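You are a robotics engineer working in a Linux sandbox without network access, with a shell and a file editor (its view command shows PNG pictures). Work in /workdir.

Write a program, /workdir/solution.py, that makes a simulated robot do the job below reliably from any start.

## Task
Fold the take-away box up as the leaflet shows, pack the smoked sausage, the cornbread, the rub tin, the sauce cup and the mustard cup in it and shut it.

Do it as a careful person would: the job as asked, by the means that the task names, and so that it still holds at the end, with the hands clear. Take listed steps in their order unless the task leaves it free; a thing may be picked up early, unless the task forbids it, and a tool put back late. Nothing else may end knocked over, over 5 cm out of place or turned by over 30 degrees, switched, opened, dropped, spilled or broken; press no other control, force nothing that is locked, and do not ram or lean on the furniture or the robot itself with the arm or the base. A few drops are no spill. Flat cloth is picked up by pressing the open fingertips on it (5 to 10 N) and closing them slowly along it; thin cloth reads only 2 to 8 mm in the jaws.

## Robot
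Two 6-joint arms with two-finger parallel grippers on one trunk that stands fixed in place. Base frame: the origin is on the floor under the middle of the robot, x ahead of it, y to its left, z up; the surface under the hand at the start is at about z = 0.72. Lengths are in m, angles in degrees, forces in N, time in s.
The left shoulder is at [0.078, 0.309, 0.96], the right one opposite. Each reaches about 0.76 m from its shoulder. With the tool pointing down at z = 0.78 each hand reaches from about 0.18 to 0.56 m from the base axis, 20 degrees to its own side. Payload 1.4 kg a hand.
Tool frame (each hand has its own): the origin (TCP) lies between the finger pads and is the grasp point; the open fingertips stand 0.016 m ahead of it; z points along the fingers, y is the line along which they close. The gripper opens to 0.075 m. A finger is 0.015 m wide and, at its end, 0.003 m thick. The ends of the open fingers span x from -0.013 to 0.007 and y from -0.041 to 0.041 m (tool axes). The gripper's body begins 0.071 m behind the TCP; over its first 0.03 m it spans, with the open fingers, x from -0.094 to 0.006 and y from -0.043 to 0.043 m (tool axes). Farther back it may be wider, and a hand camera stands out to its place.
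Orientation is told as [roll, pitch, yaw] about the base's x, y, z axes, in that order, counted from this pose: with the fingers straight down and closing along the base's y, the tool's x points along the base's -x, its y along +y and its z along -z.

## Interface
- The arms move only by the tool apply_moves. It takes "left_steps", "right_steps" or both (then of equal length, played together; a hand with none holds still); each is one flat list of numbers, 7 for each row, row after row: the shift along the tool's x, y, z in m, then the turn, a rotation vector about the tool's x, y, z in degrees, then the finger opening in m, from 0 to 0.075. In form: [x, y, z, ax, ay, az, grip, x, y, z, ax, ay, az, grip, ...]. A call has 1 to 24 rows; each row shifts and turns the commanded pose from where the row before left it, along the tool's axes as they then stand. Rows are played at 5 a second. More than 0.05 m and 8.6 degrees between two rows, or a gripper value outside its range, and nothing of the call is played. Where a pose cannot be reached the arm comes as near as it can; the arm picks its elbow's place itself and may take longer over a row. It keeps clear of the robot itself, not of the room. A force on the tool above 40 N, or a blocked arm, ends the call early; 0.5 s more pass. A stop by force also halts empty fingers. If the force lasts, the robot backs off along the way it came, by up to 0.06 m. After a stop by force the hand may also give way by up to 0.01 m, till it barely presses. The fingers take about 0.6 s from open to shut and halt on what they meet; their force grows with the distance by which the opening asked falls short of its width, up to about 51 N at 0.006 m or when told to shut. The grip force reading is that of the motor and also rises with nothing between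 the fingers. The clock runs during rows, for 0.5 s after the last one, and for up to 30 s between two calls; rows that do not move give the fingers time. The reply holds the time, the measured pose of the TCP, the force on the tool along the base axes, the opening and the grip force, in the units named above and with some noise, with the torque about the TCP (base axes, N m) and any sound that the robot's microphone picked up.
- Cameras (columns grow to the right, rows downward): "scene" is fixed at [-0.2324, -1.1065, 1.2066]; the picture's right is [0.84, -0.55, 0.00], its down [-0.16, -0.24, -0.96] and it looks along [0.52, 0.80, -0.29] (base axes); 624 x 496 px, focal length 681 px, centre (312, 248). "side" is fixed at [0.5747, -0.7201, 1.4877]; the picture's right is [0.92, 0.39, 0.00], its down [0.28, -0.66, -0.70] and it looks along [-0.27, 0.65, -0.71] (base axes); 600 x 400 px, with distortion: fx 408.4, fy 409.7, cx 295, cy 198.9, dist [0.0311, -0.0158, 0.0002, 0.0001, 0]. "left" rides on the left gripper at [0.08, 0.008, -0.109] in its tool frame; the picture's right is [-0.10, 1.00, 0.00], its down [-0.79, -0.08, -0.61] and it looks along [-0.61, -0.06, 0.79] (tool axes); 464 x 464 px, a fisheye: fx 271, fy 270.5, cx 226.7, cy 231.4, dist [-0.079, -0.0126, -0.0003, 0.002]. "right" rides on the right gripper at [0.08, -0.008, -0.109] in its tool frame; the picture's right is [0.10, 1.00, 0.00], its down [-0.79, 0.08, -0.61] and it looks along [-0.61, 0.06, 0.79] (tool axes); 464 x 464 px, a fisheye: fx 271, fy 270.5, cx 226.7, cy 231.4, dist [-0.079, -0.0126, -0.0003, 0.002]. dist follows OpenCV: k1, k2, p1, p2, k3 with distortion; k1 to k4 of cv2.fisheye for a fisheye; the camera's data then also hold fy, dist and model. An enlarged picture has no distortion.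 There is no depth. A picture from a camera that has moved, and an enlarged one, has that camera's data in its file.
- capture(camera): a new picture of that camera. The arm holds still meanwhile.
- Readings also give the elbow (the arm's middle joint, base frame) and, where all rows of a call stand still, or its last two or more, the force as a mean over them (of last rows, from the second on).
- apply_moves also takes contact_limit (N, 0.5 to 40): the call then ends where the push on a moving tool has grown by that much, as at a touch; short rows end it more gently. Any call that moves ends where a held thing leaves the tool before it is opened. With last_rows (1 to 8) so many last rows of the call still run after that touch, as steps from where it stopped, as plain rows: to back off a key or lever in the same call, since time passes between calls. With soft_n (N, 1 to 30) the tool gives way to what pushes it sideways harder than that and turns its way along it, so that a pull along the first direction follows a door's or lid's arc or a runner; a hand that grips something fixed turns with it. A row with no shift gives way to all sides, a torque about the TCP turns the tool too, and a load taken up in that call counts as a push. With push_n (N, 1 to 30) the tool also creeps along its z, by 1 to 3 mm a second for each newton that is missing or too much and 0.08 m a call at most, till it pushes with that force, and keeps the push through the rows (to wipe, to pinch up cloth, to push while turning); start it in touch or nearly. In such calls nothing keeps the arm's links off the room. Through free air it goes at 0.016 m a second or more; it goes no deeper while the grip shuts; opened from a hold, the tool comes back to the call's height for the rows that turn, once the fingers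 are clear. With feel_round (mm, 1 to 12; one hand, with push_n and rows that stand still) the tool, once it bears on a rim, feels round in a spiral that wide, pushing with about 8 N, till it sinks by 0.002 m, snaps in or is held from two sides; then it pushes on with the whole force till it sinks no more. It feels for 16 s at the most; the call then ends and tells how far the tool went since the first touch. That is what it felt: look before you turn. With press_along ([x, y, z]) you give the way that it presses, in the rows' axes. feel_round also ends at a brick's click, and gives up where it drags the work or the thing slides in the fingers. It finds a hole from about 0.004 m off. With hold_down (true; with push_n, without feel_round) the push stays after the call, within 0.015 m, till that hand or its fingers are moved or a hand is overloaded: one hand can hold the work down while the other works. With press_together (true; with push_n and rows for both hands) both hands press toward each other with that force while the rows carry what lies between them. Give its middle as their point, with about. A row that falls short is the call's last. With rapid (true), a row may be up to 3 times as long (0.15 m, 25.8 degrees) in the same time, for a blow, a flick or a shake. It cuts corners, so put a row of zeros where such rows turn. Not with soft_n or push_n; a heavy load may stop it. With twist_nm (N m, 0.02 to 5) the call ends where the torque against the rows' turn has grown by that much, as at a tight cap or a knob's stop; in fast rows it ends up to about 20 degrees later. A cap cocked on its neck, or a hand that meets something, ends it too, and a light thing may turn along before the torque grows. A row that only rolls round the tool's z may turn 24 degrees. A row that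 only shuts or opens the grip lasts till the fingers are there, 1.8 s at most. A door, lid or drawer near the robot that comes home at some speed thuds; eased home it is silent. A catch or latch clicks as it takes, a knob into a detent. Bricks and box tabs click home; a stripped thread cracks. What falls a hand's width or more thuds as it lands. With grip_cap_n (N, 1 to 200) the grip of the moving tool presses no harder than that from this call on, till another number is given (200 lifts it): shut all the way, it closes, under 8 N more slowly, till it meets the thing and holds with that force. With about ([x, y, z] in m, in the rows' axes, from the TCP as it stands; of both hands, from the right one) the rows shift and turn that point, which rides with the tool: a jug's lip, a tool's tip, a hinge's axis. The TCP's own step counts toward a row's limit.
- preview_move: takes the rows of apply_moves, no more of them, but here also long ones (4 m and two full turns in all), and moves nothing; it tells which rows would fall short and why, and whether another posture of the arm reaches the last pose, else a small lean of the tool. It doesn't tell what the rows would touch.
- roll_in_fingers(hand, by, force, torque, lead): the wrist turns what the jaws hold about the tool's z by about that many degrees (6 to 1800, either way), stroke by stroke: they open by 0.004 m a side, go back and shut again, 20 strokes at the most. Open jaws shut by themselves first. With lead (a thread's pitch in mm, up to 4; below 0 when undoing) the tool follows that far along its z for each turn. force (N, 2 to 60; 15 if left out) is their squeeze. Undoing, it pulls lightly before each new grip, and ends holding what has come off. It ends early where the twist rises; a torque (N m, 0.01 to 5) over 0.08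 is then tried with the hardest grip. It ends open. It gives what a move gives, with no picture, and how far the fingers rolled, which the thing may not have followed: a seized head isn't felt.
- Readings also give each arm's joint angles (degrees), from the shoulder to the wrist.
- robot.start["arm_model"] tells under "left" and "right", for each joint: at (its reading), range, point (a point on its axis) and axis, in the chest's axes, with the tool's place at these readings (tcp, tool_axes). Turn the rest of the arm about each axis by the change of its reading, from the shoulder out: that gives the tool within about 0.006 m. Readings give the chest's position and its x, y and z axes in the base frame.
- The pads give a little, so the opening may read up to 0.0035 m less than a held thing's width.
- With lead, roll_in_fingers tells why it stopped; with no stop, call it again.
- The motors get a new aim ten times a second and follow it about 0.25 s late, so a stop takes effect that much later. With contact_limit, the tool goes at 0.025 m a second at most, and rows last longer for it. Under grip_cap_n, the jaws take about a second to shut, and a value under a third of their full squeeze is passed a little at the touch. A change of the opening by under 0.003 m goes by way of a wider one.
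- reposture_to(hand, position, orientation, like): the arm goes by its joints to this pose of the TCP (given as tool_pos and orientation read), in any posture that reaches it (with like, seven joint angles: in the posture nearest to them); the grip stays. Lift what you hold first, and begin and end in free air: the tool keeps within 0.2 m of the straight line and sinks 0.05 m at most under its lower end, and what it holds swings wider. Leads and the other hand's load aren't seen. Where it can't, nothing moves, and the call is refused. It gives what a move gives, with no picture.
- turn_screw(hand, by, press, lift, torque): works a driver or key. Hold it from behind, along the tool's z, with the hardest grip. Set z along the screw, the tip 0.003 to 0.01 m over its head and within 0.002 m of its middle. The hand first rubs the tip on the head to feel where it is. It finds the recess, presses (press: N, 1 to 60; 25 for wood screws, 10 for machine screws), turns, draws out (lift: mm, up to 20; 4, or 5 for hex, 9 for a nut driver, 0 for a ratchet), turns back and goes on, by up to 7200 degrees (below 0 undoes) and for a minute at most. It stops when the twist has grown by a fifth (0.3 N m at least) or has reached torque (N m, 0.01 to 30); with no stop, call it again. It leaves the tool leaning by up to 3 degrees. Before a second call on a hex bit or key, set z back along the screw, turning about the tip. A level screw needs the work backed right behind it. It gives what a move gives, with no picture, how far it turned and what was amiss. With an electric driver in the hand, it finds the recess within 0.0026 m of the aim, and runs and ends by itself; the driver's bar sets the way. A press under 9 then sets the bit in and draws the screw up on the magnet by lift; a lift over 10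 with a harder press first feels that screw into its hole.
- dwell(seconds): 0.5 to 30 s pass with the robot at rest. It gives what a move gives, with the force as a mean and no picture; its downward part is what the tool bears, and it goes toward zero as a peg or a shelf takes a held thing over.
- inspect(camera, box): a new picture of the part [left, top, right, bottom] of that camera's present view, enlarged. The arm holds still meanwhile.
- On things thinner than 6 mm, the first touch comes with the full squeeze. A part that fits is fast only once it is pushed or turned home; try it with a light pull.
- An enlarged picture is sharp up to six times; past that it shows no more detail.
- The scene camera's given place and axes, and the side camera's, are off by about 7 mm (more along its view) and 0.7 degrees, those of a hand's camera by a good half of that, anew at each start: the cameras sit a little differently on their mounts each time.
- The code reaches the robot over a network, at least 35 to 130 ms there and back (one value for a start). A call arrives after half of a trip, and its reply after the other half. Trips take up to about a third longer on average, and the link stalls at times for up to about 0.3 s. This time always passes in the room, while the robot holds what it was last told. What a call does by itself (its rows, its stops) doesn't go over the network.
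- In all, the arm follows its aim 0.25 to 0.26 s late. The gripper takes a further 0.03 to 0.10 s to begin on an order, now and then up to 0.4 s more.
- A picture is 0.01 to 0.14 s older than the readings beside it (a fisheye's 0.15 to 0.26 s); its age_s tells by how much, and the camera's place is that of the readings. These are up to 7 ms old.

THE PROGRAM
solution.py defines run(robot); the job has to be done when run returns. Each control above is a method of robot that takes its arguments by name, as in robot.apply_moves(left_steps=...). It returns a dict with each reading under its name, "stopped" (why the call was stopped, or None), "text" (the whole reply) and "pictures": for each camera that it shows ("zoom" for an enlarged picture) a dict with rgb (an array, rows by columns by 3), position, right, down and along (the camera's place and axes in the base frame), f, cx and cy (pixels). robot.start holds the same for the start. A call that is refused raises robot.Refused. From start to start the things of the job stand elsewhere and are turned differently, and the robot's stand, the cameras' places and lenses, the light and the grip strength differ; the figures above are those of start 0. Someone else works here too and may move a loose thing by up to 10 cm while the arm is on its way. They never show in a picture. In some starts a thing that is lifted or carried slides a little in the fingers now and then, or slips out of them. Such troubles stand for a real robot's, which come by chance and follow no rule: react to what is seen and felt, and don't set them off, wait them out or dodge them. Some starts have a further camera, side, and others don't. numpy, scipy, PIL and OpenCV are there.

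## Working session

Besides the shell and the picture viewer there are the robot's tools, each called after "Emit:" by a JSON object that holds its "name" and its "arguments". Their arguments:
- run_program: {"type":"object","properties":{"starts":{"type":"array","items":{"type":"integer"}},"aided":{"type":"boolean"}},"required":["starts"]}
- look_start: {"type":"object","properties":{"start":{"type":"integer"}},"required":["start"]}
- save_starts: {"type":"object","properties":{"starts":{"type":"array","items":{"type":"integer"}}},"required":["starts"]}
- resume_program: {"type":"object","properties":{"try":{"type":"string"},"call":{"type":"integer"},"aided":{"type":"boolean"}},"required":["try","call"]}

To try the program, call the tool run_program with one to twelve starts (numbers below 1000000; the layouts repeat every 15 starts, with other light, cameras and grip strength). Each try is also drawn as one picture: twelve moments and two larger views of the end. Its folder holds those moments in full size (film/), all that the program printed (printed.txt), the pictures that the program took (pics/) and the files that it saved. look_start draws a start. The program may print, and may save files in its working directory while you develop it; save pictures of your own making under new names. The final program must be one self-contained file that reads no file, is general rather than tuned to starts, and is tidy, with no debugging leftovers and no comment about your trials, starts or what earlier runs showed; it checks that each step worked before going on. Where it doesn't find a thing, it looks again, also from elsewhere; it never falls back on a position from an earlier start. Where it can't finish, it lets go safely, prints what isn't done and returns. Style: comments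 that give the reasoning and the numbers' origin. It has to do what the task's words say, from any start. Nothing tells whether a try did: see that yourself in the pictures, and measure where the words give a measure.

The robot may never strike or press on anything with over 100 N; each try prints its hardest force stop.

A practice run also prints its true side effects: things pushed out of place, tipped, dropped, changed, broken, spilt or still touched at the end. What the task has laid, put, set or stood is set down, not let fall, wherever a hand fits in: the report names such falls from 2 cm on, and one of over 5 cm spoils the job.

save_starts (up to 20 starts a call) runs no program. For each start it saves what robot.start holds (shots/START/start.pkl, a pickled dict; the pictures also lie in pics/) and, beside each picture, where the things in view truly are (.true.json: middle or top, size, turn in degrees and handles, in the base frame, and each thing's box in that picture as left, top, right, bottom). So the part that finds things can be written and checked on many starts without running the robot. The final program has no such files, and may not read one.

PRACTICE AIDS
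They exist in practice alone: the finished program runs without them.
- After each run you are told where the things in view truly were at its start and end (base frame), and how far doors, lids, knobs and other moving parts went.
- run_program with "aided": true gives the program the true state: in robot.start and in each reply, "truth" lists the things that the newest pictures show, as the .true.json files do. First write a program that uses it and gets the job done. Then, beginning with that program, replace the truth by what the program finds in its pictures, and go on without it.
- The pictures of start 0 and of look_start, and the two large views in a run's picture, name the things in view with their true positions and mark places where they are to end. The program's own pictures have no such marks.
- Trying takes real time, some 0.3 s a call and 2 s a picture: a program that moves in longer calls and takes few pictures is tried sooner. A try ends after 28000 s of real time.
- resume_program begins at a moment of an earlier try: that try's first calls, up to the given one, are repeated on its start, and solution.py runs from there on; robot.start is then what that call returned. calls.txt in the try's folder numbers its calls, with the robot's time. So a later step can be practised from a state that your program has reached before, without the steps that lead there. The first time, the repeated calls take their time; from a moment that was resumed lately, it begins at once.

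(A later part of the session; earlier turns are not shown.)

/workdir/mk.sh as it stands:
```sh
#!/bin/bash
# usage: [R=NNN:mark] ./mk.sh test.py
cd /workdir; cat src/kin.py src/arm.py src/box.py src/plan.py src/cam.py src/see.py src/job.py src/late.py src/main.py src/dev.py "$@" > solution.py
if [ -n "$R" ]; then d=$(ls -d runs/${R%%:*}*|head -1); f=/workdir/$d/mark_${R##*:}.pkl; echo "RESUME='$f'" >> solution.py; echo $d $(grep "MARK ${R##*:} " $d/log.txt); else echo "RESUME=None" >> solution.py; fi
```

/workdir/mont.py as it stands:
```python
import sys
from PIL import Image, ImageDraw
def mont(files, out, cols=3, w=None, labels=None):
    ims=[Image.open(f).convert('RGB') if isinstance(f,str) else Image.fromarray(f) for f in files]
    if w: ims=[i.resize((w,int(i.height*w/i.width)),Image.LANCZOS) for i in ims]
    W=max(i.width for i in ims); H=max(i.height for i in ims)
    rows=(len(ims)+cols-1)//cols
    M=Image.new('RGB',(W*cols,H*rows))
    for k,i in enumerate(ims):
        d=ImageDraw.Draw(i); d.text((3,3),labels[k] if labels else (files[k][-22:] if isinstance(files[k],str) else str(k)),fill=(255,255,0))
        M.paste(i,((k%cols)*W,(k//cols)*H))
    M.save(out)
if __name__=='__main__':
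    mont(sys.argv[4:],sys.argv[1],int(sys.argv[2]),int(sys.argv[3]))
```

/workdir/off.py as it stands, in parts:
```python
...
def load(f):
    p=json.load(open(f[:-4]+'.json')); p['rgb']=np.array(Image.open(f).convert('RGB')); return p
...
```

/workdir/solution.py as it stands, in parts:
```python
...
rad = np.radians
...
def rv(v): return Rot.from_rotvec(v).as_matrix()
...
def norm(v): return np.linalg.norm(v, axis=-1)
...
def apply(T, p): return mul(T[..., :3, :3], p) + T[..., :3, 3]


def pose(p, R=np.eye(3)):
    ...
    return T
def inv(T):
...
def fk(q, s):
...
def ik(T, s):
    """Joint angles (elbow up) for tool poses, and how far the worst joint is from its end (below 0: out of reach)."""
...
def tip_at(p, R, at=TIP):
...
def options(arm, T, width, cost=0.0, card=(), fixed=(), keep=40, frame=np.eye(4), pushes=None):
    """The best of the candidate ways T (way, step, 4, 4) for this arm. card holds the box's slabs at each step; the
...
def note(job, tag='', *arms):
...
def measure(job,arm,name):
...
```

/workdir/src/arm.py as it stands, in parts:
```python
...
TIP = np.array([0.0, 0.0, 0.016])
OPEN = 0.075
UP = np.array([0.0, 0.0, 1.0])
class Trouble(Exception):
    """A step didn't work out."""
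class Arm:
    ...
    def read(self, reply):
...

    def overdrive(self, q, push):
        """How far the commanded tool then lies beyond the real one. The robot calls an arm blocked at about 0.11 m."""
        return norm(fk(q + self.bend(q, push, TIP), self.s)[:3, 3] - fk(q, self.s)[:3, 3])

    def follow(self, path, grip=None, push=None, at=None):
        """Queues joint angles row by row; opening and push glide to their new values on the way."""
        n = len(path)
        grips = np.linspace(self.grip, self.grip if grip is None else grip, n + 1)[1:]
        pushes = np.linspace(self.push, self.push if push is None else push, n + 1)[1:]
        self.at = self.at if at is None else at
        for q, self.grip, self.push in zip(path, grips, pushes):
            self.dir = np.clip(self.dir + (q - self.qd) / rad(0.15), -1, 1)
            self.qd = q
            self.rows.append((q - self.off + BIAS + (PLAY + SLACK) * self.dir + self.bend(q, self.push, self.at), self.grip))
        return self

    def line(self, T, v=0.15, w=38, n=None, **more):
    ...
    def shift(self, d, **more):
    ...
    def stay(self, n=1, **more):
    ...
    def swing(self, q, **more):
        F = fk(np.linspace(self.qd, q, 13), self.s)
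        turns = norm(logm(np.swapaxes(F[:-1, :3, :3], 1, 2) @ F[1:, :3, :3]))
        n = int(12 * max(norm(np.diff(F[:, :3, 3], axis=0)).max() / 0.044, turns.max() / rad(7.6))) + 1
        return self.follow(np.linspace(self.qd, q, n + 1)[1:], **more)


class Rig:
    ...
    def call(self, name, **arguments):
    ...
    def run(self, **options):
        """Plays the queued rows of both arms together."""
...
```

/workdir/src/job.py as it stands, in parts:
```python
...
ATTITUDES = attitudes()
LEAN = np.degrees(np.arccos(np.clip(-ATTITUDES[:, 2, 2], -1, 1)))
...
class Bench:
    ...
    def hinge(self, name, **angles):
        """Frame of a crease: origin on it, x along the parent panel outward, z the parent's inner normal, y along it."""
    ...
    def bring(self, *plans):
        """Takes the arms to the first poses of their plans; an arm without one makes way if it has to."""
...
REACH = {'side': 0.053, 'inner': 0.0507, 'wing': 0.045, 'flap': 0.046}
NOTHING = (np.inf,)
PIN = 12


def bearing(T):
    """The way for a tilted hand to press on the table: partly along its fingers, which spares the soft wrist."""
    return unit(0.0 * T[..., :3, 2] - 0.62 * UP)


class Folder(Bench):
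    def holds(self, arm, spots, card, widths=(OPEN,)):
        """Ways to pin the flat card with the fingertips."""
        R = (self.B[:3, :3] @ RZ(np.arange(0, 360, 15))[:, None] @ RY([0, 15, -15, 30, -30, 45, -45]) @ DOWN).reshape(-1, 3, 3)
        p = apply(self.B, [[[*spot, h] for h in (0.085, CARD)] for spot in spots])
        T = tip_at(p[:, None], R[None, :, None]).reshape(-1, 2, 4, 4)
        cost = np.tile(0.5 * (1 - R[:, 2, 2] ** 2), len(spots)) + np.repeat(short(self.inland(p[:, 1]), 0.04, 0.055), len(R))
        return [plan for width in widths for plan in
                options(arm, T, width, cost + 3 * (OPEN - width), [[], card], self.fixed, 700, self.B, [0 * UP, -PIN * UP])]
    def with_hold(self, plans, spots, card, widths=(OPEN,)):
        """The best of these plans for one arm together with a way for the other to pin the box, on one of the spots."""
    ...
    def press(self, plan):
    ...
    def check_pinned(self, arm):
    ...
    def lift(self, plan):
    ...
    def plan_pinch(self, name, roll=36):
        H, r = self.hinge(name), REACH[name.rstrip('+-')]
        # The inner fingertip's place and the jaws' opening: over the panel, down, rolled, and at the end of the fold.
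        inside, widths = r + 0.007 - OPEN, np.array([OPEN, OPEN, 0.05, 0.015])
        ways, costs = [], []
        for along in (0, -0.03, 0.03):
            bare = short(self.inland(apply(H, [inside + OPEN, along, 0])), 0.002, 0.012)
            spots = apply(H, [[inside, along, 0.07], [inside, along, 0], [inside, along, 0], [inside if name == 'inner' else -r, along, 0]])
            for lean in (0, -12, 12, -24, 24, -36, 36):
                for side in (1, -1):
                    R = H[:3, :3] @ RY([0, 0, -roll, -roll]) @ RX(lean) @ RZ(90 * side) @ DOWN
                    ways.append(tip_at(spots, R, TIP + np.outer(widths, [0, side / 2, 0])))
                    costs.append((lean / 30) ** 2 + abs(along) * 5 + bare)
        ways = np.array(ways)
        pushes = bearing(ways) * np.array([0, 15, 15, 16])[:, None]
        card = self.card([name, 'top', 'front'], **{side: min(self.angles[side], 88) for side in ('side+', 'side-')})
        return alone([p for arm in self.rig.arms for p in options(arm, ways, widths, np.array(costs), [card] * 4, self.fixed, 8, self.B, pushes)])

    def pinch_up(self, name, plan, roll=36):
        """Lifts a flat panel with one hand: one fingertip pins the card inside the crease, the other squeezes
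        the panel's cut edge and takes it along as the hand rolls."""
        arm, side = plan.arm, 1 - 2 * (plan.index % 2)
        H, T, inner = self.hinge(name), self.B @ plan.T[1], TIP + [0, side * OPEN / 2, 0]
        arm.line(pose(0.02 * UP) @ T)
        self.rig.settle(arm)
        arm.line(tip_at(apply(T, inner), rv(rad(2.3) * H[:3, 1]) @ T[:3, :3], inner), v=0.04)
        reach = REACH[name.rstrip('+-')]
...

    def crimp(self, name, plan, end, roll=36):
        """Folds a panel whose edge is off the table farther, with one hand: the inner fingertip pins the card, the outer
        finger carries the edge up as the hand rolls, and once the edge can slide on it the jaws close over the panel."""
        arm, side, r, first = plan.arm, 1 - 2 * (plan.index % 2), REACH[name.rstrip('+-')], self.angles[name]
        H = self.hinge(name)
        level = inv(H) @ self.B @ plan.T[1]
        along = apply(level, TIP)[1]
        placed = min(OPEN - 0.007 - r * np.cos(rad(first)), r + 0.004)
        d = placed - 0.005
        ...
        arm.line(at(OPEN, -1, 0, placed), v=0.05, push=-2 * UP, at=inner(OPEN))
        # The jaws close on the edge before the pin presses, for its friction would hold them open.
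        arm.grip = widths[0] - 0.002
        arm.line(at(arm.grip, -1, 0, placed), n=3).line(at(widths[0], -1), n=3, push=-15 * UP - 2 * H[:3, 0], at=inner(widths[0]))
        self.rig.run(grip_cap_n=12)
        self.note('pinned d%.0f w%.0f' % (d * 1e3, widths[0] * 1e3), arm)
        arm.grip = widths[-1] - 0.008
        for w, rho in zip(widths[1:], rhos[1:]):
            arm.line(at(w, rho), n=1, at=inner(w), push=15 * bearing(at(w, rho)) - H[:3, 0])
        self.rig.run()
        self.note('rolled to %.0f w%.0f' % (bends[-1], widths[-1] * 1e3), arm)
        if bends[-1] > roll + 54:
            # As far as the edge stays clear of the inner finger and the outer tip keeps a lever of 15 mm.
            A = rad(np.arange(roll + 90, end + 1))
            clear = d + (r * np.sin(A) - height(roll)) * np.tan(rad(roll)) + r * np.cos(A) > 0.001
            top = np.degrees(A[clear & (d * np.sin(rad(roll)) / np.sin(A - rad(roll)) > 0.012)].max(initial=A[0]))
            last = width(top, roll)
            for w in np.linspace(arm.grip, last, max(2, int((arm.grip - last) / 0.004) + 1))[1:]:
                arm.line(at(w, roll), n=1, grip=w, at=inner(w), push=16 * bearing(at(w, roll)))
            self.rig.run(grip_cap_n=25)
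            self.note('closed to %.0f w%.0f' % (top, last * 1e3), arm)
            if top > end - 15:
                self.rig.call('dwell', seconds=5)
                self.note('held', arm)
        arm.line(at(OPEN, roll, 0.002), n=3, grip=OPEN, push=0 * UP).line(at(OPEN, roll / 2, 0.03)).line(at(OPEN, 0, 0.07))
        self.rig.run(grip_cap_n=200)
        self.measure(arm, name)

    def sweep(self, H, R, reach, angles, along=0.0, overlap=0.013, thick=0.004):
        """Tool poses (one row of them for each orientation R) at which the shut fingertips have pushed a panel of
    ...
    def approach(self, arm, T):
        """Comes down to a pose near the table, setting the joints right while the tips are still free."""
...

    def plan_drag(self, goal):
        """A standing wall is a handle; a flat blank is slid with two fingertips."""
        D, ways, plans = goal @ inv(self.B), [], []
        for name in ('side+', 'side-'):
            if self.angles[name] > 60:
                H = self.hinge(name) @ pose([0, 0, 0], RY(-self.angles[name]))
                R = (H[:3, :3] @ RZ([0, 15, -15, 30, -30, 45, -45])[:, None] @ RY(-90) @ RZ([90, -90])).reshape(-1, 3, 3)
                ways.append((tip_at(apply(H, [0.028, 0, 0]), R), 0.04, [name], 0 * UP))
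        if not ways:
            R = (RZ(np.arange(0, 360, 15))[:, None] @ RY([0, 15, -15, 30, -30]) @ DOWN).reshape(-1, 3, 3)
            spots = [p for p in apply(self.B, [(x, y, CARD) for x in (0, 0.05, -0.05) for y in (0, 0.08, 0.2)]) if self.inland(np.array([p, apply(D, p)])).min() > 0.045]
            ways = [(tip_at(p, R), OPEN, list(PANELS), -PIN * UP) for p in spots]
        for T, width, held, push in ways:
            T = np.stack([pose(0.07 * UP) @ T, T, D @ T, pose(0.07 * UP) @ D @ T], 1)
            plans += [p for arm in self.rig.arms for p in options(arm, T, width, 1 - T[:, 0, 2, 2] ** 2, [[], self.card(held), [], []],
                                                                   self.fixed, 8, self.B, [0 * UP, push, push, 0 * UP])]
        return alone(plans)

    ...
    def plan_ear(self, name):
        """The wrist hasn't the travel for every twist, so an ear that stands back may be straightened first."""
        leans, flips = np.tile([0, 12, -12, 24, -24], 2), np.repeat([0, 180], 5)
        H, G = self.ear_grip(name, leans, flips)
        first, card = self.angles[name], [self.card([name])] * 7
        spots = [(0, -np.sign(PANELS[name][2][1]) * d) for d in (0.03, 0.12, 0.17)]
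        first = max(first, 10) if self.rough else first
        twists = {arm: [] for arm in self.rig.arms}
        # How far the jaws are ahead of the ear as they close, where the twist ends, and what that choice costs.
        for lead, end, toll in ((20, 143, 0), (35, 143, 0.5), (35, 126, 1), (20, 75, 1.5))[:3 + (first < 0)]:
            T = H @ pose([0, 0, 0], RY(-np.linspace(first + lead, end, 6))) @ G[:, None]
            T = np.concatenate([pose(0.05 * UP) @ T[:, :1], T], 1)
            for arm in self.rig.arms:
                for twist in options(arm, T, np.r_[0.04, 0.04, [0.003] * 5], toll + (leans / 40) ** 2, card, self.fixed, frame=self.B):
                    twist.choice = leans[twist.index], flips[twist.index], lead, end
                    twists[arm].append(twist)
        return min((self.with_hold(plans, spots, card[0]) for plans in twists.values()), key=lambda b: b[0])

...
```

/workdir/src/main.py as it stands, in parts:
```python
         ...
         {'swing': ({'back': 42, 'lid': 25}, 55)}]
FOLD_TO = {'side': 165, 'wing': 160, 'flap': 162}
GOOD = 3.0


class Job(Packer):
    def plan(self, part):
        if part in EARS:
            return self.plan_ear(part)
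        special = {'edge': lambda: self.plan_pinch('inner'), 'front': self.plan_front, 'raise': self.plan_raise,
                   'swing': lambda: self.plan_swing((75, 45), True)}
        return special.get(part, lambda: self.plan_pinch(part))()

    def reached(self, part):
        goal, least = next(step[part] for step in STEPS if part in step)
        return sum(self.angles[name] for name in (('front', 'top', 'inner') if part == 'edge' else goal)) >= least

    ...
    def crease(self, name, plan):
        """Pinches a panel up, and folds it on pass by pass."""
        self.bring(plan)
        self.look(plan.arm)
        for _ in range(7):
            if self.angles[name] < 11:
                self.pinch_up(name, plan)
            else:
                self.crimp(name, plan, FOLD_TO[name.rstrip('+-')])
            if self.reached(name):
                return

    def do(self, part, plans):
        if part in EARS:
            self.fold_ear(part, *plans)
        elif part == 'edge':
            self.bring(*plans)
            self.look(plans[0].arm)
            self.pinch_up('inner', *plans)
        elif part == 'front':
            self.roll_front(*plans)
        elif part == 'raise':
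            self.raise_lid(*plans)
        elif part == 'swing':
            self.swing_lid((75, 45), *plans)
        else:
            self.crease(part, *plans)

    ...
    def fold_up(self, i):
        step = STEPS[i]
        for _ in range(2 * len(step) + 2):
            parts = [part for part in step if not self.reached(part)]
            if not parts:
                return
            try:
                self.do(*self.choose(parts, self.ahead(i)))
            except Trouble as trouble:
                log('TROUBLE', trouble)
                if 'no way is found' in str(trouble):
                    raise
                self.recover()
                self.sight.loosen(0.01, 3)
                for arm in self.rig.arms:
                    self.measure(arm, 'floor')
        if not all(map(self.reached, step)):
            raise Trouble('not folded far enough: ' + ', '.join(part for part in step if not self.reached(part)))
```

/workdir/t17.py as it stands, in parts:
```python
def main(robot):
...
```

View /workdir/start0/pics/000_scene.png

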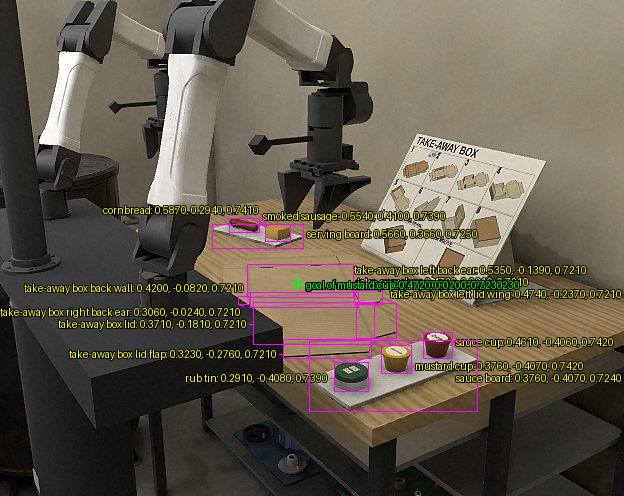

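```bash
cd /workdir; ls runs | head -12; ls runs/001*/pics runs/002*/pics runs/003*/pics | head -50; cat shots/0/pics/*scene.true.json | python3 -c "
import json,sys
d=json.load(sys.stdin)
for t in (d if isinstance(d,list) else d.get('things',d)): print(t)
" | cut -c1-330
```

```text
002_start0
003_start1
004_start1
004_start5
005_start1
006_start1
007_start5
007_start7
008_start5
009_start5
010_start5
011_start5
runs/002_start0/pics:
000_left.json
000_left.png
000_right.json
000_right.png
000_scene.json
000_scene.png
000_side.json
000_side.png
001_zoom.json
001_zoom.png
002_zoom.json
002_zoom.png
003_zoom.json
003_zoom.png
004_zoom.json
004_zoom.png
005_zoom.json
005_zoom.png
006_zoom.json
006_zoom.png
007_zoom.json
007_zoom.png
008_zoom.json
008_zoom.png
009_zoom.json
009_zoom.png

runs/003_start1/pics:
000_left.json
000_left.png
000_right.json
000_right.png
000_scene.json
000_scene.png
000_side.json
000_side.png
013_right.json
013_right.png
{'name': 'take-away box', 'centre': [0.472, 0.021, 0.721], 'size': [0.203, 0.178, 0.003], 'yaw': 153.0, 'tilt': 0, 'foot_top_z': [0.72, 0.723], 'box': [247, 264, 353, 297]}
{'name': 'smoked sausage', 'centre': [0.554, 0.41, 0.739], 'size': [0.1, 0.022, 0.022], 'yaw': 106.0, 'tilt': 0, 'foot_top_z': [0.728, 0.75], 'box': [229, 218, 259, 232]}
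{'name': 'take-away box inside', 'top': [0.472, 0.02, 0.723], 'size': [0.176, 0.141], 'yaw': 153.0}
{'name': 'cornbread', 'centre': [0.587, 0.294, 0.741], 'size': [0.046, 0.046, 0.027], 'yaw': 16.0, 'tilt': 0, 'foot_top_z': [0.728, 0.755], 'box': [265, 224, 290, 241]}
{'name': 'rub tin', 'centre': [0.291, -0.408, 0.739], 'size': [0.049, 0.049, 0.022], 'yaw': 91.0, 'tilt': 0, 'foot_top_z': [0.728, 0.75], 'box': [334, 362, 368, 391]}
{'name': 'sauce cup', 'centre': [0.461, -0.406, 0.742], 'size': [0.044, 0.044, 0.028], 'yaw': 91.0, 'tilt': 0, 'foot_top_z': [0.728, 0.756], 'box': [423, 332, 452, 358]}
{'name': 'mustard cup', 'centre': [0.376, -0.407, 0.742], 'size': [0.044, 0.044, 0.028], 'yaw': 91.0, 'tilt': 0, 'foot_top_z': [0.728, 0.756], 'box': [381, 345, 411, 373]}
{'name': 'take-away box lid', 'centre': [0.371, -0.181, 0.721], 'moves': 'turns', 'axis': [-0.89, 0.45, 0.0], 'pivot': [0.409, -0.106, 0.721], 'now': 0.0, 'shut_open': [90.0, 0.0], 'box': [253, 302, 374, 344]}
{'name': 'take-away box lid flap', 'centre': [0.323, -0.276, 0.721], 'handles': [[0.316, -0.289, 0.721]], 'moves': 'turns', 'axis': [-0.89, 0.45, 0.0], 'pivot': [0.333, -0.256, 0.721], 'now': 0.0, 'shut_open': [90.0, 0.0], 'box': [283, 339, 371, 358]}
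{'name': 'take-away box right lid wing', 'centre': [0.264, -0.131, 0.721], 'handles': [[0.244, -0.135, 0.721]], 'moves': 'turns', 'axis': [0.45, 0.89, 0.0], 'pivot': [0.284, -0.137, 0.721], 'now': 0.0, 'shut_open': [90.0, 0.0]}
{'name': 'take-away box left lid wing', 'centre': [0.474, -0.237, 0.721], 'handles': [[0.483, -0.255, 0.721]], 'moves': 'turns', 'axis': [-0.45, -0.89, 0.0], 'pivot': [0.457, -0.225, 0.721], 'now': 0.0, 'shut_open': [90.0, 0.0], 'box': [356, 303, 396, 338]}
{'name': 'take-away box back wall', 'centre': [0.42, -0.082, 0.721], 'moves': 'turns', 'axis': [-0.89, 0.45, 0.0], 'pivot': [0.432, -0.058, 0.721], 'now': -0.0, 'shut_open': [90.0, 0.0], 'box': [250, 292, 358, 307]}
{'name': 'take-away box right back ear', 'centre': [0.306, -0.024, 0.721], 'handles': [[0.3, -0.046, 0.721]], 'moves': 'turns', 'axis': [-0.89, 0.45, 0.0], 'pivot': [0.319, 0.003, 0.721], 'now': 0.0, 'shut_open': [90.0, 0.0], 'box': [238, 296, 249, 304]}
{'name': 'sauce board', 'centre': [0.376, -0.407, 0.724], 'size': [0.1, 0.25, 0.008], 'yaw': 91.0, 'tilt': 0, 'foot_top_z': [0.72, 0.728], 'box': [309, 340, 477, 411]}
{'name': 'take-away box left back ear', 'centre': [0.535, -0.139, 0.721], 'handles': [[0.515, -0.155, 0.721]], 'moves': 'turns', 'axis': [-0.89, 0.45, 0.0], 'pivot': [0.549, -0.113, 0.721], 'now': 0.0, 'shut_open': [90.0, 0.0], 'box': [354, 290, 382, 304]}
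{'name': 'serving board', 'centre': [0.566, 0.366, 0.725], 'size': [0.1, 0.23, 0.01], 'yaw': 16.0, 'tilt': 0, 'foot_top_z': [0.72, 0.73], 'box': [212, 224, 303, 248]}ls: cannot access 'runs/001*/pics': No such file or directory
```

```bash
cd /workdir; python3 mont.py tmp/a.png 3 520 runs/002_start0/pics/00[1-9]_zoom.png
```

```text
(no output)
```

View /workdir/tmp/a.png

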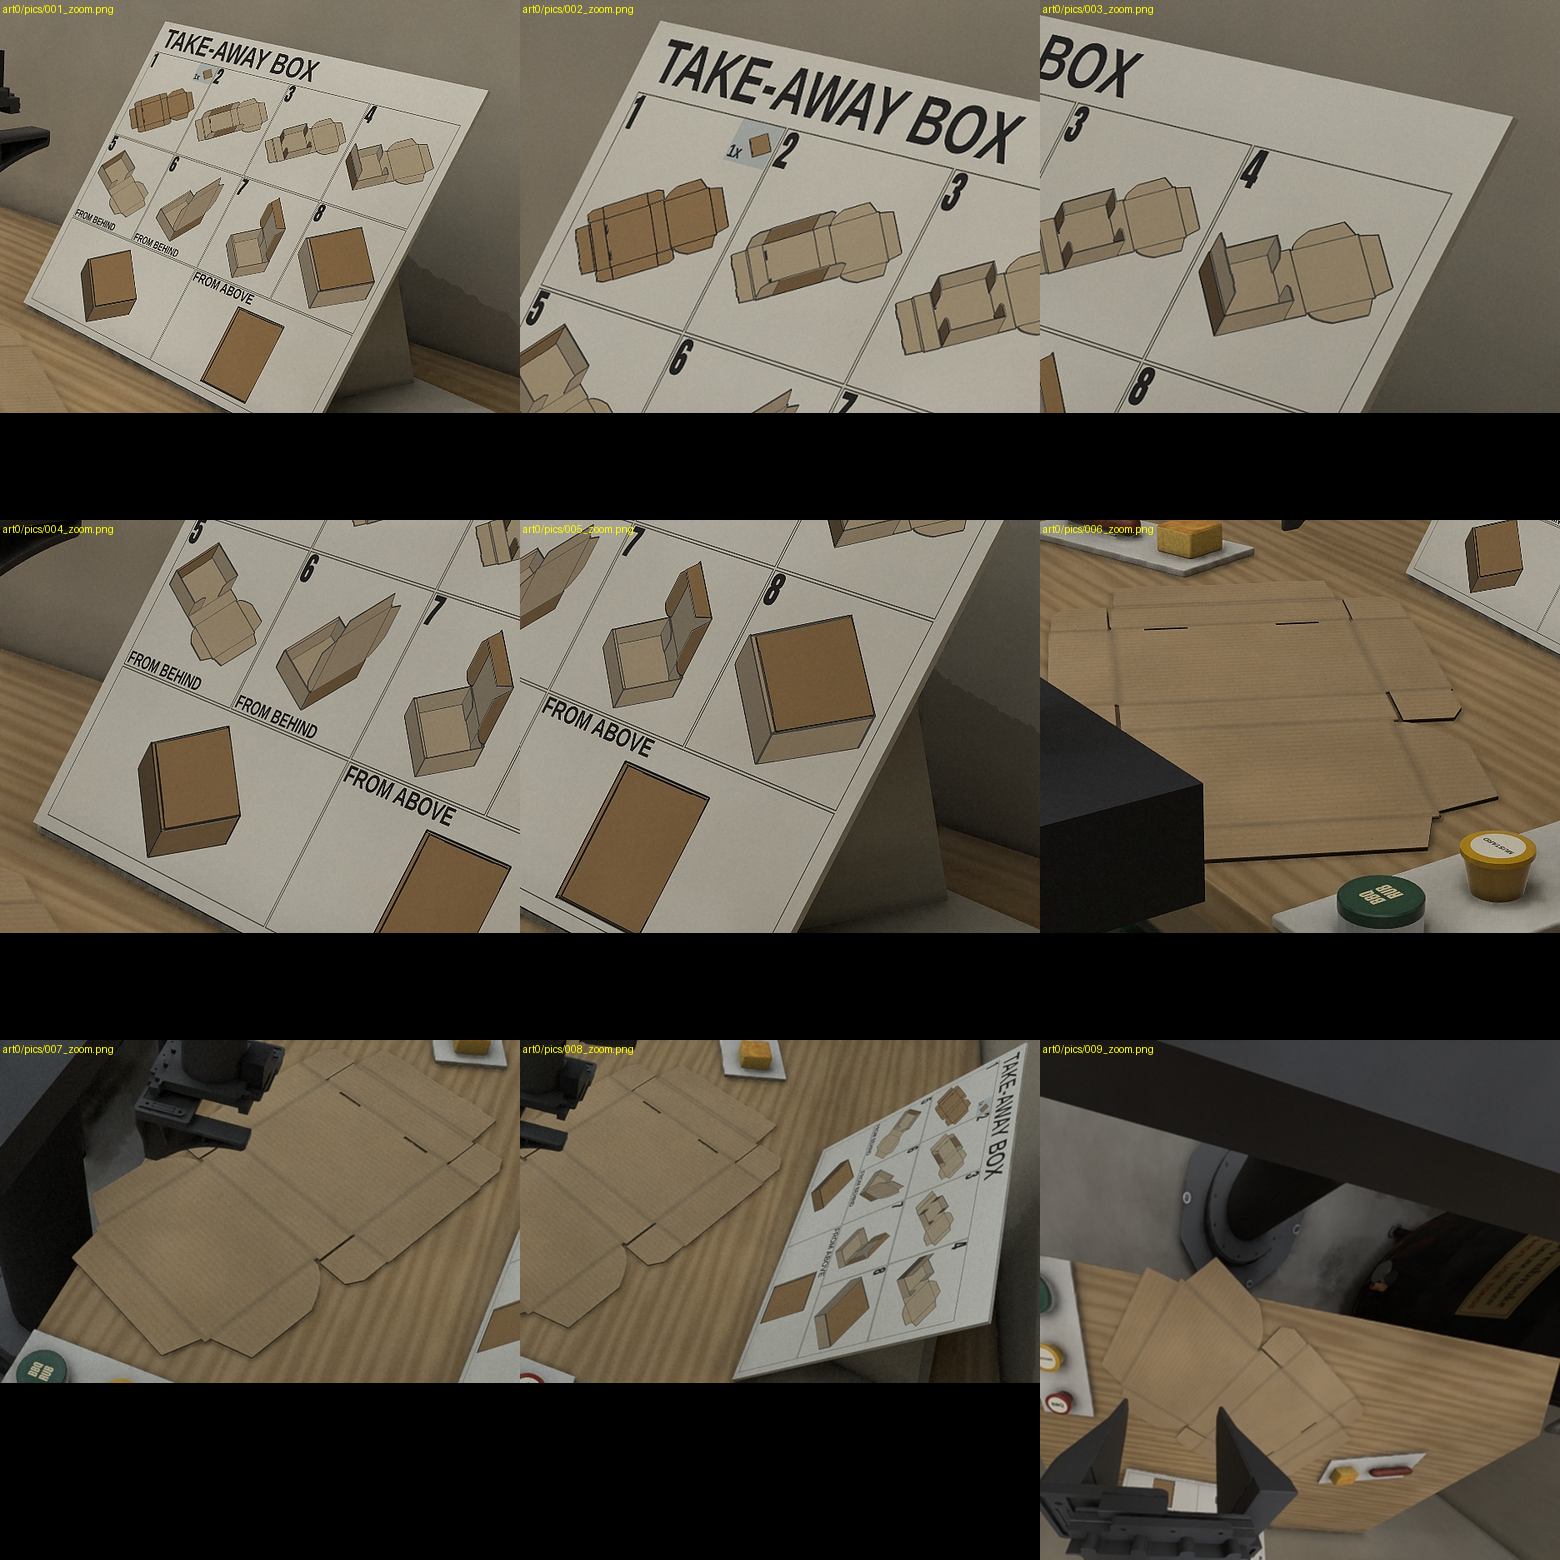

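```bash
cd /workdir; for d in 038_start20 038_start16; do echo $d; grep -B1 -A6 "ready" runs/$d/log.txt | cut -c1-200 | head -24; done; echo 041; grep -A14 "fingers" runs/041_start22/log.txt | cut -c1-190 | head -34
```

```text
038_start20
34 t68 measure side+ |  
37 t72 ready r 168,39,8 e 4,4,-1 F 5,3,8 w0 g40 l -11,-9,-0/-48,-74,-0 e 1,1,-3 F -3,1,21 w74 g0 |  
38 t75 end felt 141 r 73,34,31 e 4,-1,5 F 9,2,16 w0 g40 l -12,-9,0/-48,-74,0 e 1,1,-3 F -2,1,20 w74 g0 | side+=142 backE+=-13 frontE+=-13 
39 t76 more felt 146 r 72,34,27 e 6,-1,7 F 9,3,19 w0 g39 | side+=148 backE+=-28 frontE+=-28 
40 t77 more felt 151 r 70,33,24 e 6,-2,6 F 8,2,19 w0 g40 | side+=154 backE+=-51 frontE+=-51 
41 t85 dwell felt 157 r 68,33,20 e 3,-2,2 F 7,3,17 w0 g39 | side+=160 backE+=-77 frontE+=-77 
44 t89 measure side+ | side+=95 backE+=-43 frontE+=-43 
45 t89 measure side+ |  
038_start16
34 t67 measure side+ |  
37 t71 ready l 163,-0,5 e 0,-0,-1 F -0,-1,-1 w0 g43 r 8,48,2/-65,29,1 e 6,-6,-1 F 1,2,19 w75 g0 |  
38 t75 end felt 144 l 70,1,29 e 2,1,4 F 7,-2,13 w0 g42 r 7,47,2/-65,28,1 e 5,-7,-1 F 0,2,20 w75 g0 | side+=141 frontE+=-12 backE+=-12 
39 t76 more felt 149 l 68,1,26 e 2,1,5 F 7,-2,15 w0 g42 | side+=146 frontE+=-25 backE+=-25 
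40 t84 dwell felt 158 l 64,3,20 e -2,3,-1 F 5,-1,10 w0 g42 | side+=158 frontE+=-69 backE+=-69 
43 t88 measure side+ | side+=92 frontE+=-36 backE+=-36 
44 t88 measure side+ |  
mark failed Can't pickle <class '<run_path>.View'>: import of module '<run_path>' failed
041
   fingers [-0.02 -0.59 -0.81] [ 0.02  0.81 -0.59]
35 t60 ready r 174,38,6 e 5,3,-1 F 6,5,13 w0 g44 l -24,-8,1/-41,-81,1 e 1,-3,-2 F 1,-0,20 w75 g0 |  
36 t62 aim 85 lag [-8. 11.] extra [-1.2  2.7] slid 2 r 125,29,50 e 13,-6,7 F 11,2,6 w0 g44 | side+=61 
37 t63 aim 108 lag [-17. -23.] extra [-3.  -2.9] slid 3 r 70,31,53 e -24,-4,9 F 6,1,2 w0 g44 | side+=123 
38 t64 aim 126 lag [  8. -10.] extra [-1.8 -5.5] slid 1 r 79,52,27 e -3,17,-12 F 1,-1,1 w0 g44 | side+=59 
39 t65 aim 138 lag [23. -3.] extra [ 1.7 -6. ] slid 1 r 91,54,17 e 16,19,-18 F 2,1,1 w0 g44 |  
TROUBLE the side+ does not follow the finger
44 t71 measure floor |  
45 t71 measure floor |  
PLAN fold side+ 1.17 [('r', 0.82), ('l', 0.25)]
52 t83 measure side+ |  
   fingers [-0.17 -0.37 -0.91] [-0.01  0.93 -0.37]
55 t87 ready r 143,36,33 e 1,1,-2 F 1,-1,-2 w0 g44 l -12,-11,1/-49,-76,1 e 3,0,-3 F 0,-1,19 w75 g0 |  
56 t89 aim 85 lag [-2. -8.] extra [-0.3 -2.1] slid 1 r 103,33,46 e -8,-2,3 F 4,2,0 w0 g44 | side+=91 
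57 t90 aim 108 lag [-2. -4.] extra [-0.7 -3. ] slid 0 r 90,33,44 e -4,-2,1 F 5,0,2 w0 g44 | side+=109 
58 t91 aim 126 lag [10.  3.] extra [ 0.8 -2.2] slid 1 r 90,36,33 e 9,1,-6 F 5,-0,2 w0 g44 | side+=117 
59 t92 aim 138 lag [15.  2.] extra [ 3.  -1.8] slid 1 r 87,37,25 e 13,2,-9 F 6,0,4 w0 g44 | side+=130 
60 t93 aim 148 lag [16.  3.] extra [ 4. -1.] slid 1 r 84,37,23 e 15,2,-6 F 9,2,10 w0 g44 | side+=136 backE+=-3 frontE+=-3 
61 t94 aim 148 lag [15.  3.] extra [ 4.  -0.2] slid 1 r 83,37,23 e 14,2,-5 F 9,1,8 w0 g43 | side+=138 backE+=-6 frontE+=-6 
62 t96 aim 148 lag [15.  3.] extra [4.  0.4] slid 1 r 83,38,22 e 14,3,-6 F 10,1,9 w0 g44 | backE+=-7 frontE+=-7 
63 t97 aim 148 lag [13.  2.] extra [4.  0.9] slid 3 r 82,37,23 e 14,2,-5 F 9,2,8 w0 g44 |  
64 t98 aim 148 lag [13.  1.] extra [4.  1.2] slid 2 r 82,38,22 e 13,3,-6 F 10,1,9 w0 g44 | side+=139 backE+=-8 frontE+=-9 
68 t104 measure side+ | side+=81 backE+=-0 frontE+=-0 
69 t104 measure side+ |  
PLAN fold side+ 0.76 [('r', 0.43), ('l', 0.26)]
76 t116 measure side+ |  
   fingers [-0.43 -0.4  -0.81] [ 0.18  0.84 -0.51]
79 t120 ready r 126,0,40 e 1,0,-2 F -0,-2,-1 w0 g44 l -5,-19,1/-59,-71,1 e 3,0,-2 F 1,-2,21 w75 g0 |  
80 t122 aim 108 lag [-7. -5.] extra [-1.1 -1.3] slid 1 r 86,-4,48 e -7,-4,5 F 3,1,1 w0 g44 | side+=114 
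81 t123 aim 126 lag [-3. -2.] extra [-1.6 -1.8] slid 1 r 76,-2,40 e -4,-2,2 F 3,-1,3 w0 g44 | side+=130 
82 t124 aim 138 lag [1. 2.] extra [-1.4 -1.4] slid 1 r 75,-2,34 e 2,-2,1 F 3,2,9 w0 g44 | side+=137 backE+=-3 frontE+=-3 
83 t125 aim 148 lag [3. 4.] extra [-1.  -0.4] slid 1 r 73,-2,30 e 5,-2,2 F 6,3,14 w0 g44 | side+=142 backE+=-14 frontE+=-14 
84 t126 aim 148 lag [2. 3.] extra [-0.7  0.2] slid 1 r 71,-2,29 e 3,-2,1 F 5,1,12 w0 g44 | side+=145 backE+=-23 frontE+=-23 
85 t128 aim 148 lag [2. 1.] extra [-0.4  0.5] slid 2 r 71,-1,27 e 3,-1,-0 F 6,2,13 w0 g44 | side+=146 backE+=-27 frontE+=-27 
```

```bash
cd /workdir; cp src/job.py old/job4.py; cp src/main.py old/main4.py; python3 - <<'E'
s=open('src/job.py').read()
a=s.index('def bearing(T):'); b=s.index('class Folder(Bench):')
s=s[:a]+s[b:]
s=s.replace("PIN = 12\n","PIN = 13\nCREASE = 0.004\n")
s=s.replace("pushes = bearing(ways) * np.array([0, 15, 15, 16])[:, None]","pushes = np.outer([0, 22, 20, 16], -UP)")
s=s.replace("push=15 * bearing(at(w, rho)) - H[:3, 0]","push=-15 * UP - H[:3, 0]").replace("push=16 * bearing(at(w, roll))","push=-16 * UP").replace("grip_cap_n=25","grip_cap_n=16")
a=s.index('    def pinch_up('); b=s.index('    def crimp(')
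s=s[:a]+'''    def pinch_up(self, name, plan, roll=30):
        """Lifts a flat panel with one hand: one fingertip pins the card inside the crease, the other squeezes
        the panel's cut edge and takes it along as the hand rolls."""
        arm, side = plan.arm, 1 - 2 * (plan.index % 2)
        H, T, inner = self.hinge(name), self.B @ plan.T[1], TIP + [0, side * OPEN / 2, 0]
        # A leaning fingertip lands on its corner, and the outer one has 3 mm farther to go than the inner.
        T = pose((0.0065 * abs(T[2, 0]) + 0.0015) * UP) @ T
        self.approach(arm, tip_at(apply(T, inner), rv(rad(2.3) * H[:3, 1]) @ T[:3, :3], inner))
        width = OPEN - 0.011
        pin = np.array([0, side * width / 2, 0])
        arm.stay(3, push=-5 * UP, at=TIP + 0.3 * pin).stay(1, grip=width)
        self.rig.run(grip_cap_n=8)
        self.note('closed', arm)
        # From here on the aim is where the hand has got to, so that only the planned push bears on the card.
        spot, R = apply(arm.T, TIP + pin), arm.T[:3, :3]
        rolls = np.r_[0, 1.5, 3, 4.5, np.arange(6, roll + 1, 3)]
        poses = tip_at(spot, rv(-np.outer(rad(rolls), H[:3, 1])) @ R, TIP + pin)
        pushes = [arm.most(ik(U, arm.s)[0], -26 * UP, TIP + pin) for U in poses]
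        arm.line(poses[0], n=3, push=pushes[0], at=TIP + 0.75 * pin).stay(1, grip=REACH[name.rstrip('+-')] - 0.006)
        # The pin slides on the card at about 0.65 of its push, and the edge slides off the pad under 11 N or so.
        self.rig.run(grip_cap_n=float(np.clip(0.56 * norm(pushes[0]), 11, 14)))
        self.note('shut P%.0f-%.0f lean%.0f' % (norm(pushes[0]), norm(pushes[-1]), np.degrees(np.arcsin(T[2, 0]))), arm)
        for a, U, push in zip(rolls[1:], poses[1:], pushes[1:]):
            arm.line(U, n=1, push=push, at=TIP + min(0.75 + a / 12, 1) * pin)
        self.rig.run()
        self.note('rolled', arm)
        if arm.squeeze > 3:
            self.rig.call('dwell', seconds=3)
        arm.grip = OPEN
        arm.stay(2, push=0 * UP).shift(0.015 * UP + 0.008 * H[:3, 0])
        self.rig.run(grip_cap_n=200)
        arm.line(self.B @ plan.T[0])
        self.measure(arm, name)

'''+s[b:]
a=s.index('    def plan_drag(')
s=s[:a]+'''    def side_push(self, name, a, kept):
        """The push that bends a side wall to the angle a from the one it has kept. At first it points inward more than up,
        so that the edge doesn't slide off the finger; from 90 degrees on it is square to the wall."""
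        need = CREASE * (a - max(kept, 0.5 * (a - 12))) / (REACH['side'] - 0.013 * (a > 90))
        up = rad(min(90 - a, np.interp(a, [20, 60, 90], [35, 25, 0])))
        return self.hinge(name)[:3, :3] @ [-np.cos(up), 0, np.sin(up)] * (1.5 + need / max(np.sin(rad(a) + up), 0.7))

    def plan_side(self, name, end=160):
        H, angles = self.hinge(name), np.linspace(max(self.angles[name], 12), end, 6)
        local = H[:3, :3].T @ ATTITUDES
        # The flank that meets the edge mustn't overhang it: the fingers' backs slope by 14 degrees, their webs by 45.
        overhang = np.degrees(np.arctan2(local[:, 0, 2], -local[:, 2, 2])) + 14 * np.abs(local[:, 0, 1]) + 45 * np.maximum(local[:, 0, 0], 0)
        use = (overhang < 20) & (np.arange(len(overhang)) % (1 + 2 * self.rough) == 0)
        R, cost = ATTITUDES[use], (LEAN[use] / 40) ** 2 + np.maximum(overhang[use] + 5, 0) / 25
        card = [self.card(**{name: a}) for a in angles[[0, 0, *range(6)]]]
        spots = apply(inv(self.B) @ H, [(-d, y, 0) for d in (0.1, 0.14) for y in (-0.045, 0, 0.045)])[:, :2]
        pushes = [0 * UP] * 2 + [1.15 * self.side_push(name, a, 0) for a in angles]
        best = NOTHING
        for arm in self.rig.arms:
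            strokes = []
            for along in (0, 0.035, -0.035):
                T = self.sweep(H, R, REACH['side'], angles, along)
                ready = pose(0.01 * H[:3, 0]) @ T[:, :1]
                T = np.concatenate([pose(0.075 * UP) @ ready, ready, T], 1)
                strokes += options(arm, T, 0.0, cost + abs(along) * 8, card, self.fixed, 2 if self.rough else 20, self.B, pushes)
            if strokes and min(p.cost for p in strokes) < best[0]:
                best = min(best, self.with_hold(strokes, spots, card[-1] + card[0]), key=lambda b: b[0])
        return best

    def fold_side(self, name, stroke, hold, end=160):
        """Pushes a side wall, whose edge is off the table, far round its crease and holds it there while the crease sets."""
        arm = stroke.arm
        self.bring(hold, stroke)
        self.press(hold)
        self.measure(arm, name)
        H, first, kept = self.hinge(name), self.angles[name], 0.61 * (end - 8)
        R, along = (self.B @ stroke.T[2])[:3, :3], apply(inv(H) @ self.B @ stroke.T[2], TIP)[1]
        at = lambda angles: self.sweep(H, R[None], REACH['side'], angles, along)[0]
        self.approach(arm, pose(0.01 * H[:3, 0]) @ at([first])[0])
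        self.rig.run()
        self.note('ready', arm, hold.arm)
        self.check_pinned(hold.arm)
        pinned = apply(hold.arm.T, TIP)

        def push_to(angles, share=1.0):
            """Plays a part of the stroke, the pinning hand pushing against it, and tells the angle that the tip then stands for."""
            for a, T in zip(angles, at(angles)):
                push = share * self.side_push(name, a, first)
                arm.line(T, n=1, push=arm.most(arm.qd, push, TIP))
                hold.arm.stay(1, push=-PIN * UP - 0.5 * push * [1, 1, 0])
            self.rig.run()
            slid = (apply(hold.arm.T, TIP) - pinned) * [1, 1, 0]
            A = np.arange(20, 181.0)
            tips, tip = apply(inv(H) @ at(A), TIP), apply(inv(H), apply(arm.T, TIP) - slid)
            felt = np.interp(np.arctan2(tip[2], tip[0]) % (2 * np.pi), np.arctan2(tips[:, 2], tips[:, 0]) % (2 * np.pi), A)
            self.note('aim %d felt %.0f r %.0f slid %.0f' % (angles[-1], felt, norm(tip[::2]) * 1e3, norm(slid) * 1e3), arm)
            if norm(slid) > 0.015 or not 0.02 < norm(tip[::2]) < 0.066:
                raise Trouble('the %s does not follow the finger' % name)
            return felt

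        arm.line(at([first])[0], n=2, push=-2.5 * H[:3, 0])
        hold.arm.stay(2)
        aim, felt = end, push_to(np.linspace(first, end, 3 + int((end - first) / 11))[1:])
        # Past 137 degrees the wall's ears meet the flat end walls, and give way only by and by.
        for _ in range(4):
            aim = min(aim + np.clip(end - felt - 3, -4, 10), 185)
            felt = push_to([aim] * 8)
        A = np.linspace(aim, kept - 12, 6)[1:]
        for a, T in zip(A, at(A)):
            arm.line(T, n=1, push=self.side_push(name, a, kept) * np.clip((a - kept) / 60, 0, 0.6))
        hold.arm.stay(3, push=-PIN * UP)
        arm.shift(0.06 * UP + 0.01 * H[:3, 0])
        self.rig.run()
        self.lift(hold)
        self.angles[name] = kept
        self.measure(arm, name)
        self.measure(hold.arm, name)

'''+s[a:]
# flat drag: press harder, so the fingertips keep their hold
s=s.replace("for d in (0.03, 0.12, 0.17)]","for d in (0.0, 0.03, 0.06, 0.12, 0.17)]")
open('src/job.py','w').write(s)
s=open('src/arm.py').read()
a=s.index('    def overdrive('); b=s.index('    def follow(')
s=s[:a]+'''    def most(self, q, push, at):
        """As much of a push as the arm can give: it counts as blocked with a joint 10 degrees short of its command,
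        or the tool 0.11 m."""
        bend = self.bend(q, push, at)
        return push / max(1, np.abs(bend).max() / rad(8.5), norm(fk(q + bend, self.s)[:3, 3] - fk(q, self.s)[:3, 3]) / 0.095)

'''+s[b:]
open('src/arm.py','w').write(s)
s=open('src/main.py').read()
s=s.replace("""            return self.plan_ear(part)
""","""            return self.plan_ear(part)
        if part.startswith('side'):
            stroke = self.plan_side(part)
            if self.angles[part] > LIFTED:
                return stroke
            pinch = self.plan_pinch(part)
            return (max(pinch[0], stroke[0]), *pinch[1:])
""")
s=s.replace("GOOD = 3.0","GOOD = 3.0\nLIFTED = 11").replace("'side': 165, ","")
s=s.replace("""        for _ in range(7):
            if self.angles[name] < 11:
                self.pinch_up(name, plan)
""","""        for _ in range(7):
            if self.angles[name] <= LIFTED:
                self.pinch_up(name, plan)
            elif name.startswith('side'):
                return
""")
s=s.replace("""        elif part == 'edge':
""","""        elif len(plans) == 2 and part.startswith('side'):
            self.fold_side(part, *plans)
        elif part == 'edge':
""")
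s=s.replace("range(2 * len(step) + 2)","range(3 * len(step) + 3)")
open('src/main.py','w').write(s)
E
./mk.sh t17.py; python3 -m py_compile solution.py; cat tmp/p10.py; time python3 tmp/p10.py 5 2>&1 | tail -30
```

```text
import sys; sys.path.insert(0,'/workdir'); sys.path.insert(0,'/workdir/tmp')
from place import *
import place,cv2
def drag(j,goal,plan): j.B=goal; j.hist.append(goal)
Job.drag=drag
out=[]
def lg(*a): out.append(' '.join(map(str,a)))
place.log=lg
for s in sys.argv[1:]:
    j=marked('/workdir/runs/049_start%s/mark_s0.pkl'%s); j.hist=[]; j.goods={}; t=time.time(); out.clear()
    for i,step in enumerate(STEPS):
        parts=list(step)
        while parts:
            try: part,plans=j.choose(parts,j.ahead(i))
            except Trouble as e: out.append('FAIL'); part=parts[0]; plans=[]
            for p in plans: p.arm.qd=p.q[0]
            if part in EARS and plans and plans[0].choice[-1]<100: j.angles[part]=15; continue
            j.angles.update(step[part][0]); parts.remove(part)
            if 'side' in part: j.angles.update({'front ear'+part[-1]:-40,'back ear'+part[-1]:-40})
    print('==',s,'%.0fs'%(time.time()-t),'; '.join(out).replace('PLAN ','').replace("'",'').replace(', ','').replace(' ear','E'),flush=True)
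== 5 179s side+ 3.5 [r]; PLACE 1.4 [ 0.4   -0.018] 148.0; side+ 1.4 [r]; side- 1.8 [r]; frontE+ 0.3 [lr]; backE- 0.4 [rl]; backE+ 11.9 [rl]; PLACE 0.6 [0.432 0.01 ] -170.0; frontE- 0.5 [lr]; backE+ 1.2 [rl]; edge 2.3 [l]; front 1.8 [lr]; flap 0.4 [r]; wing+ inf []; PLACE 0.5 [0.474 0.108] 154.0; wing+ 0.5 [r]; wing- 1.0 [r]; raise 62.7 [lr]; PLACE 0.9 [0.433 0.042] -168.0; raise 0.8 [rl]; swing 2.5 [rl]
real	3m0.019s
user	2m58.673s
sys	0m0.331s
```

```bash
cd /workdir; python3 - <<'E'
s=open('src/arm.py').read()
s=s.replace("return self.follow(np.linspace(self.qd, q, n + 1)[1:], **more)","return self.follow(np.linspace(self.qd, q, n + 1)[1:], at=TIP, **more)")
open('src/arm.py','w').write(s)
s=open('src/job.py').read()
s=s.replace("arm.line(at([first])[0], n=2, push=-2.5 * H[:3, 0])","arm.line(at([first])[0], n=2, push=-2.5 * H[:3, 0], at=TIP)")
open('src/job.py','w').write(s)
E
./mk.sh t17.py
```

```text
(no output)
```

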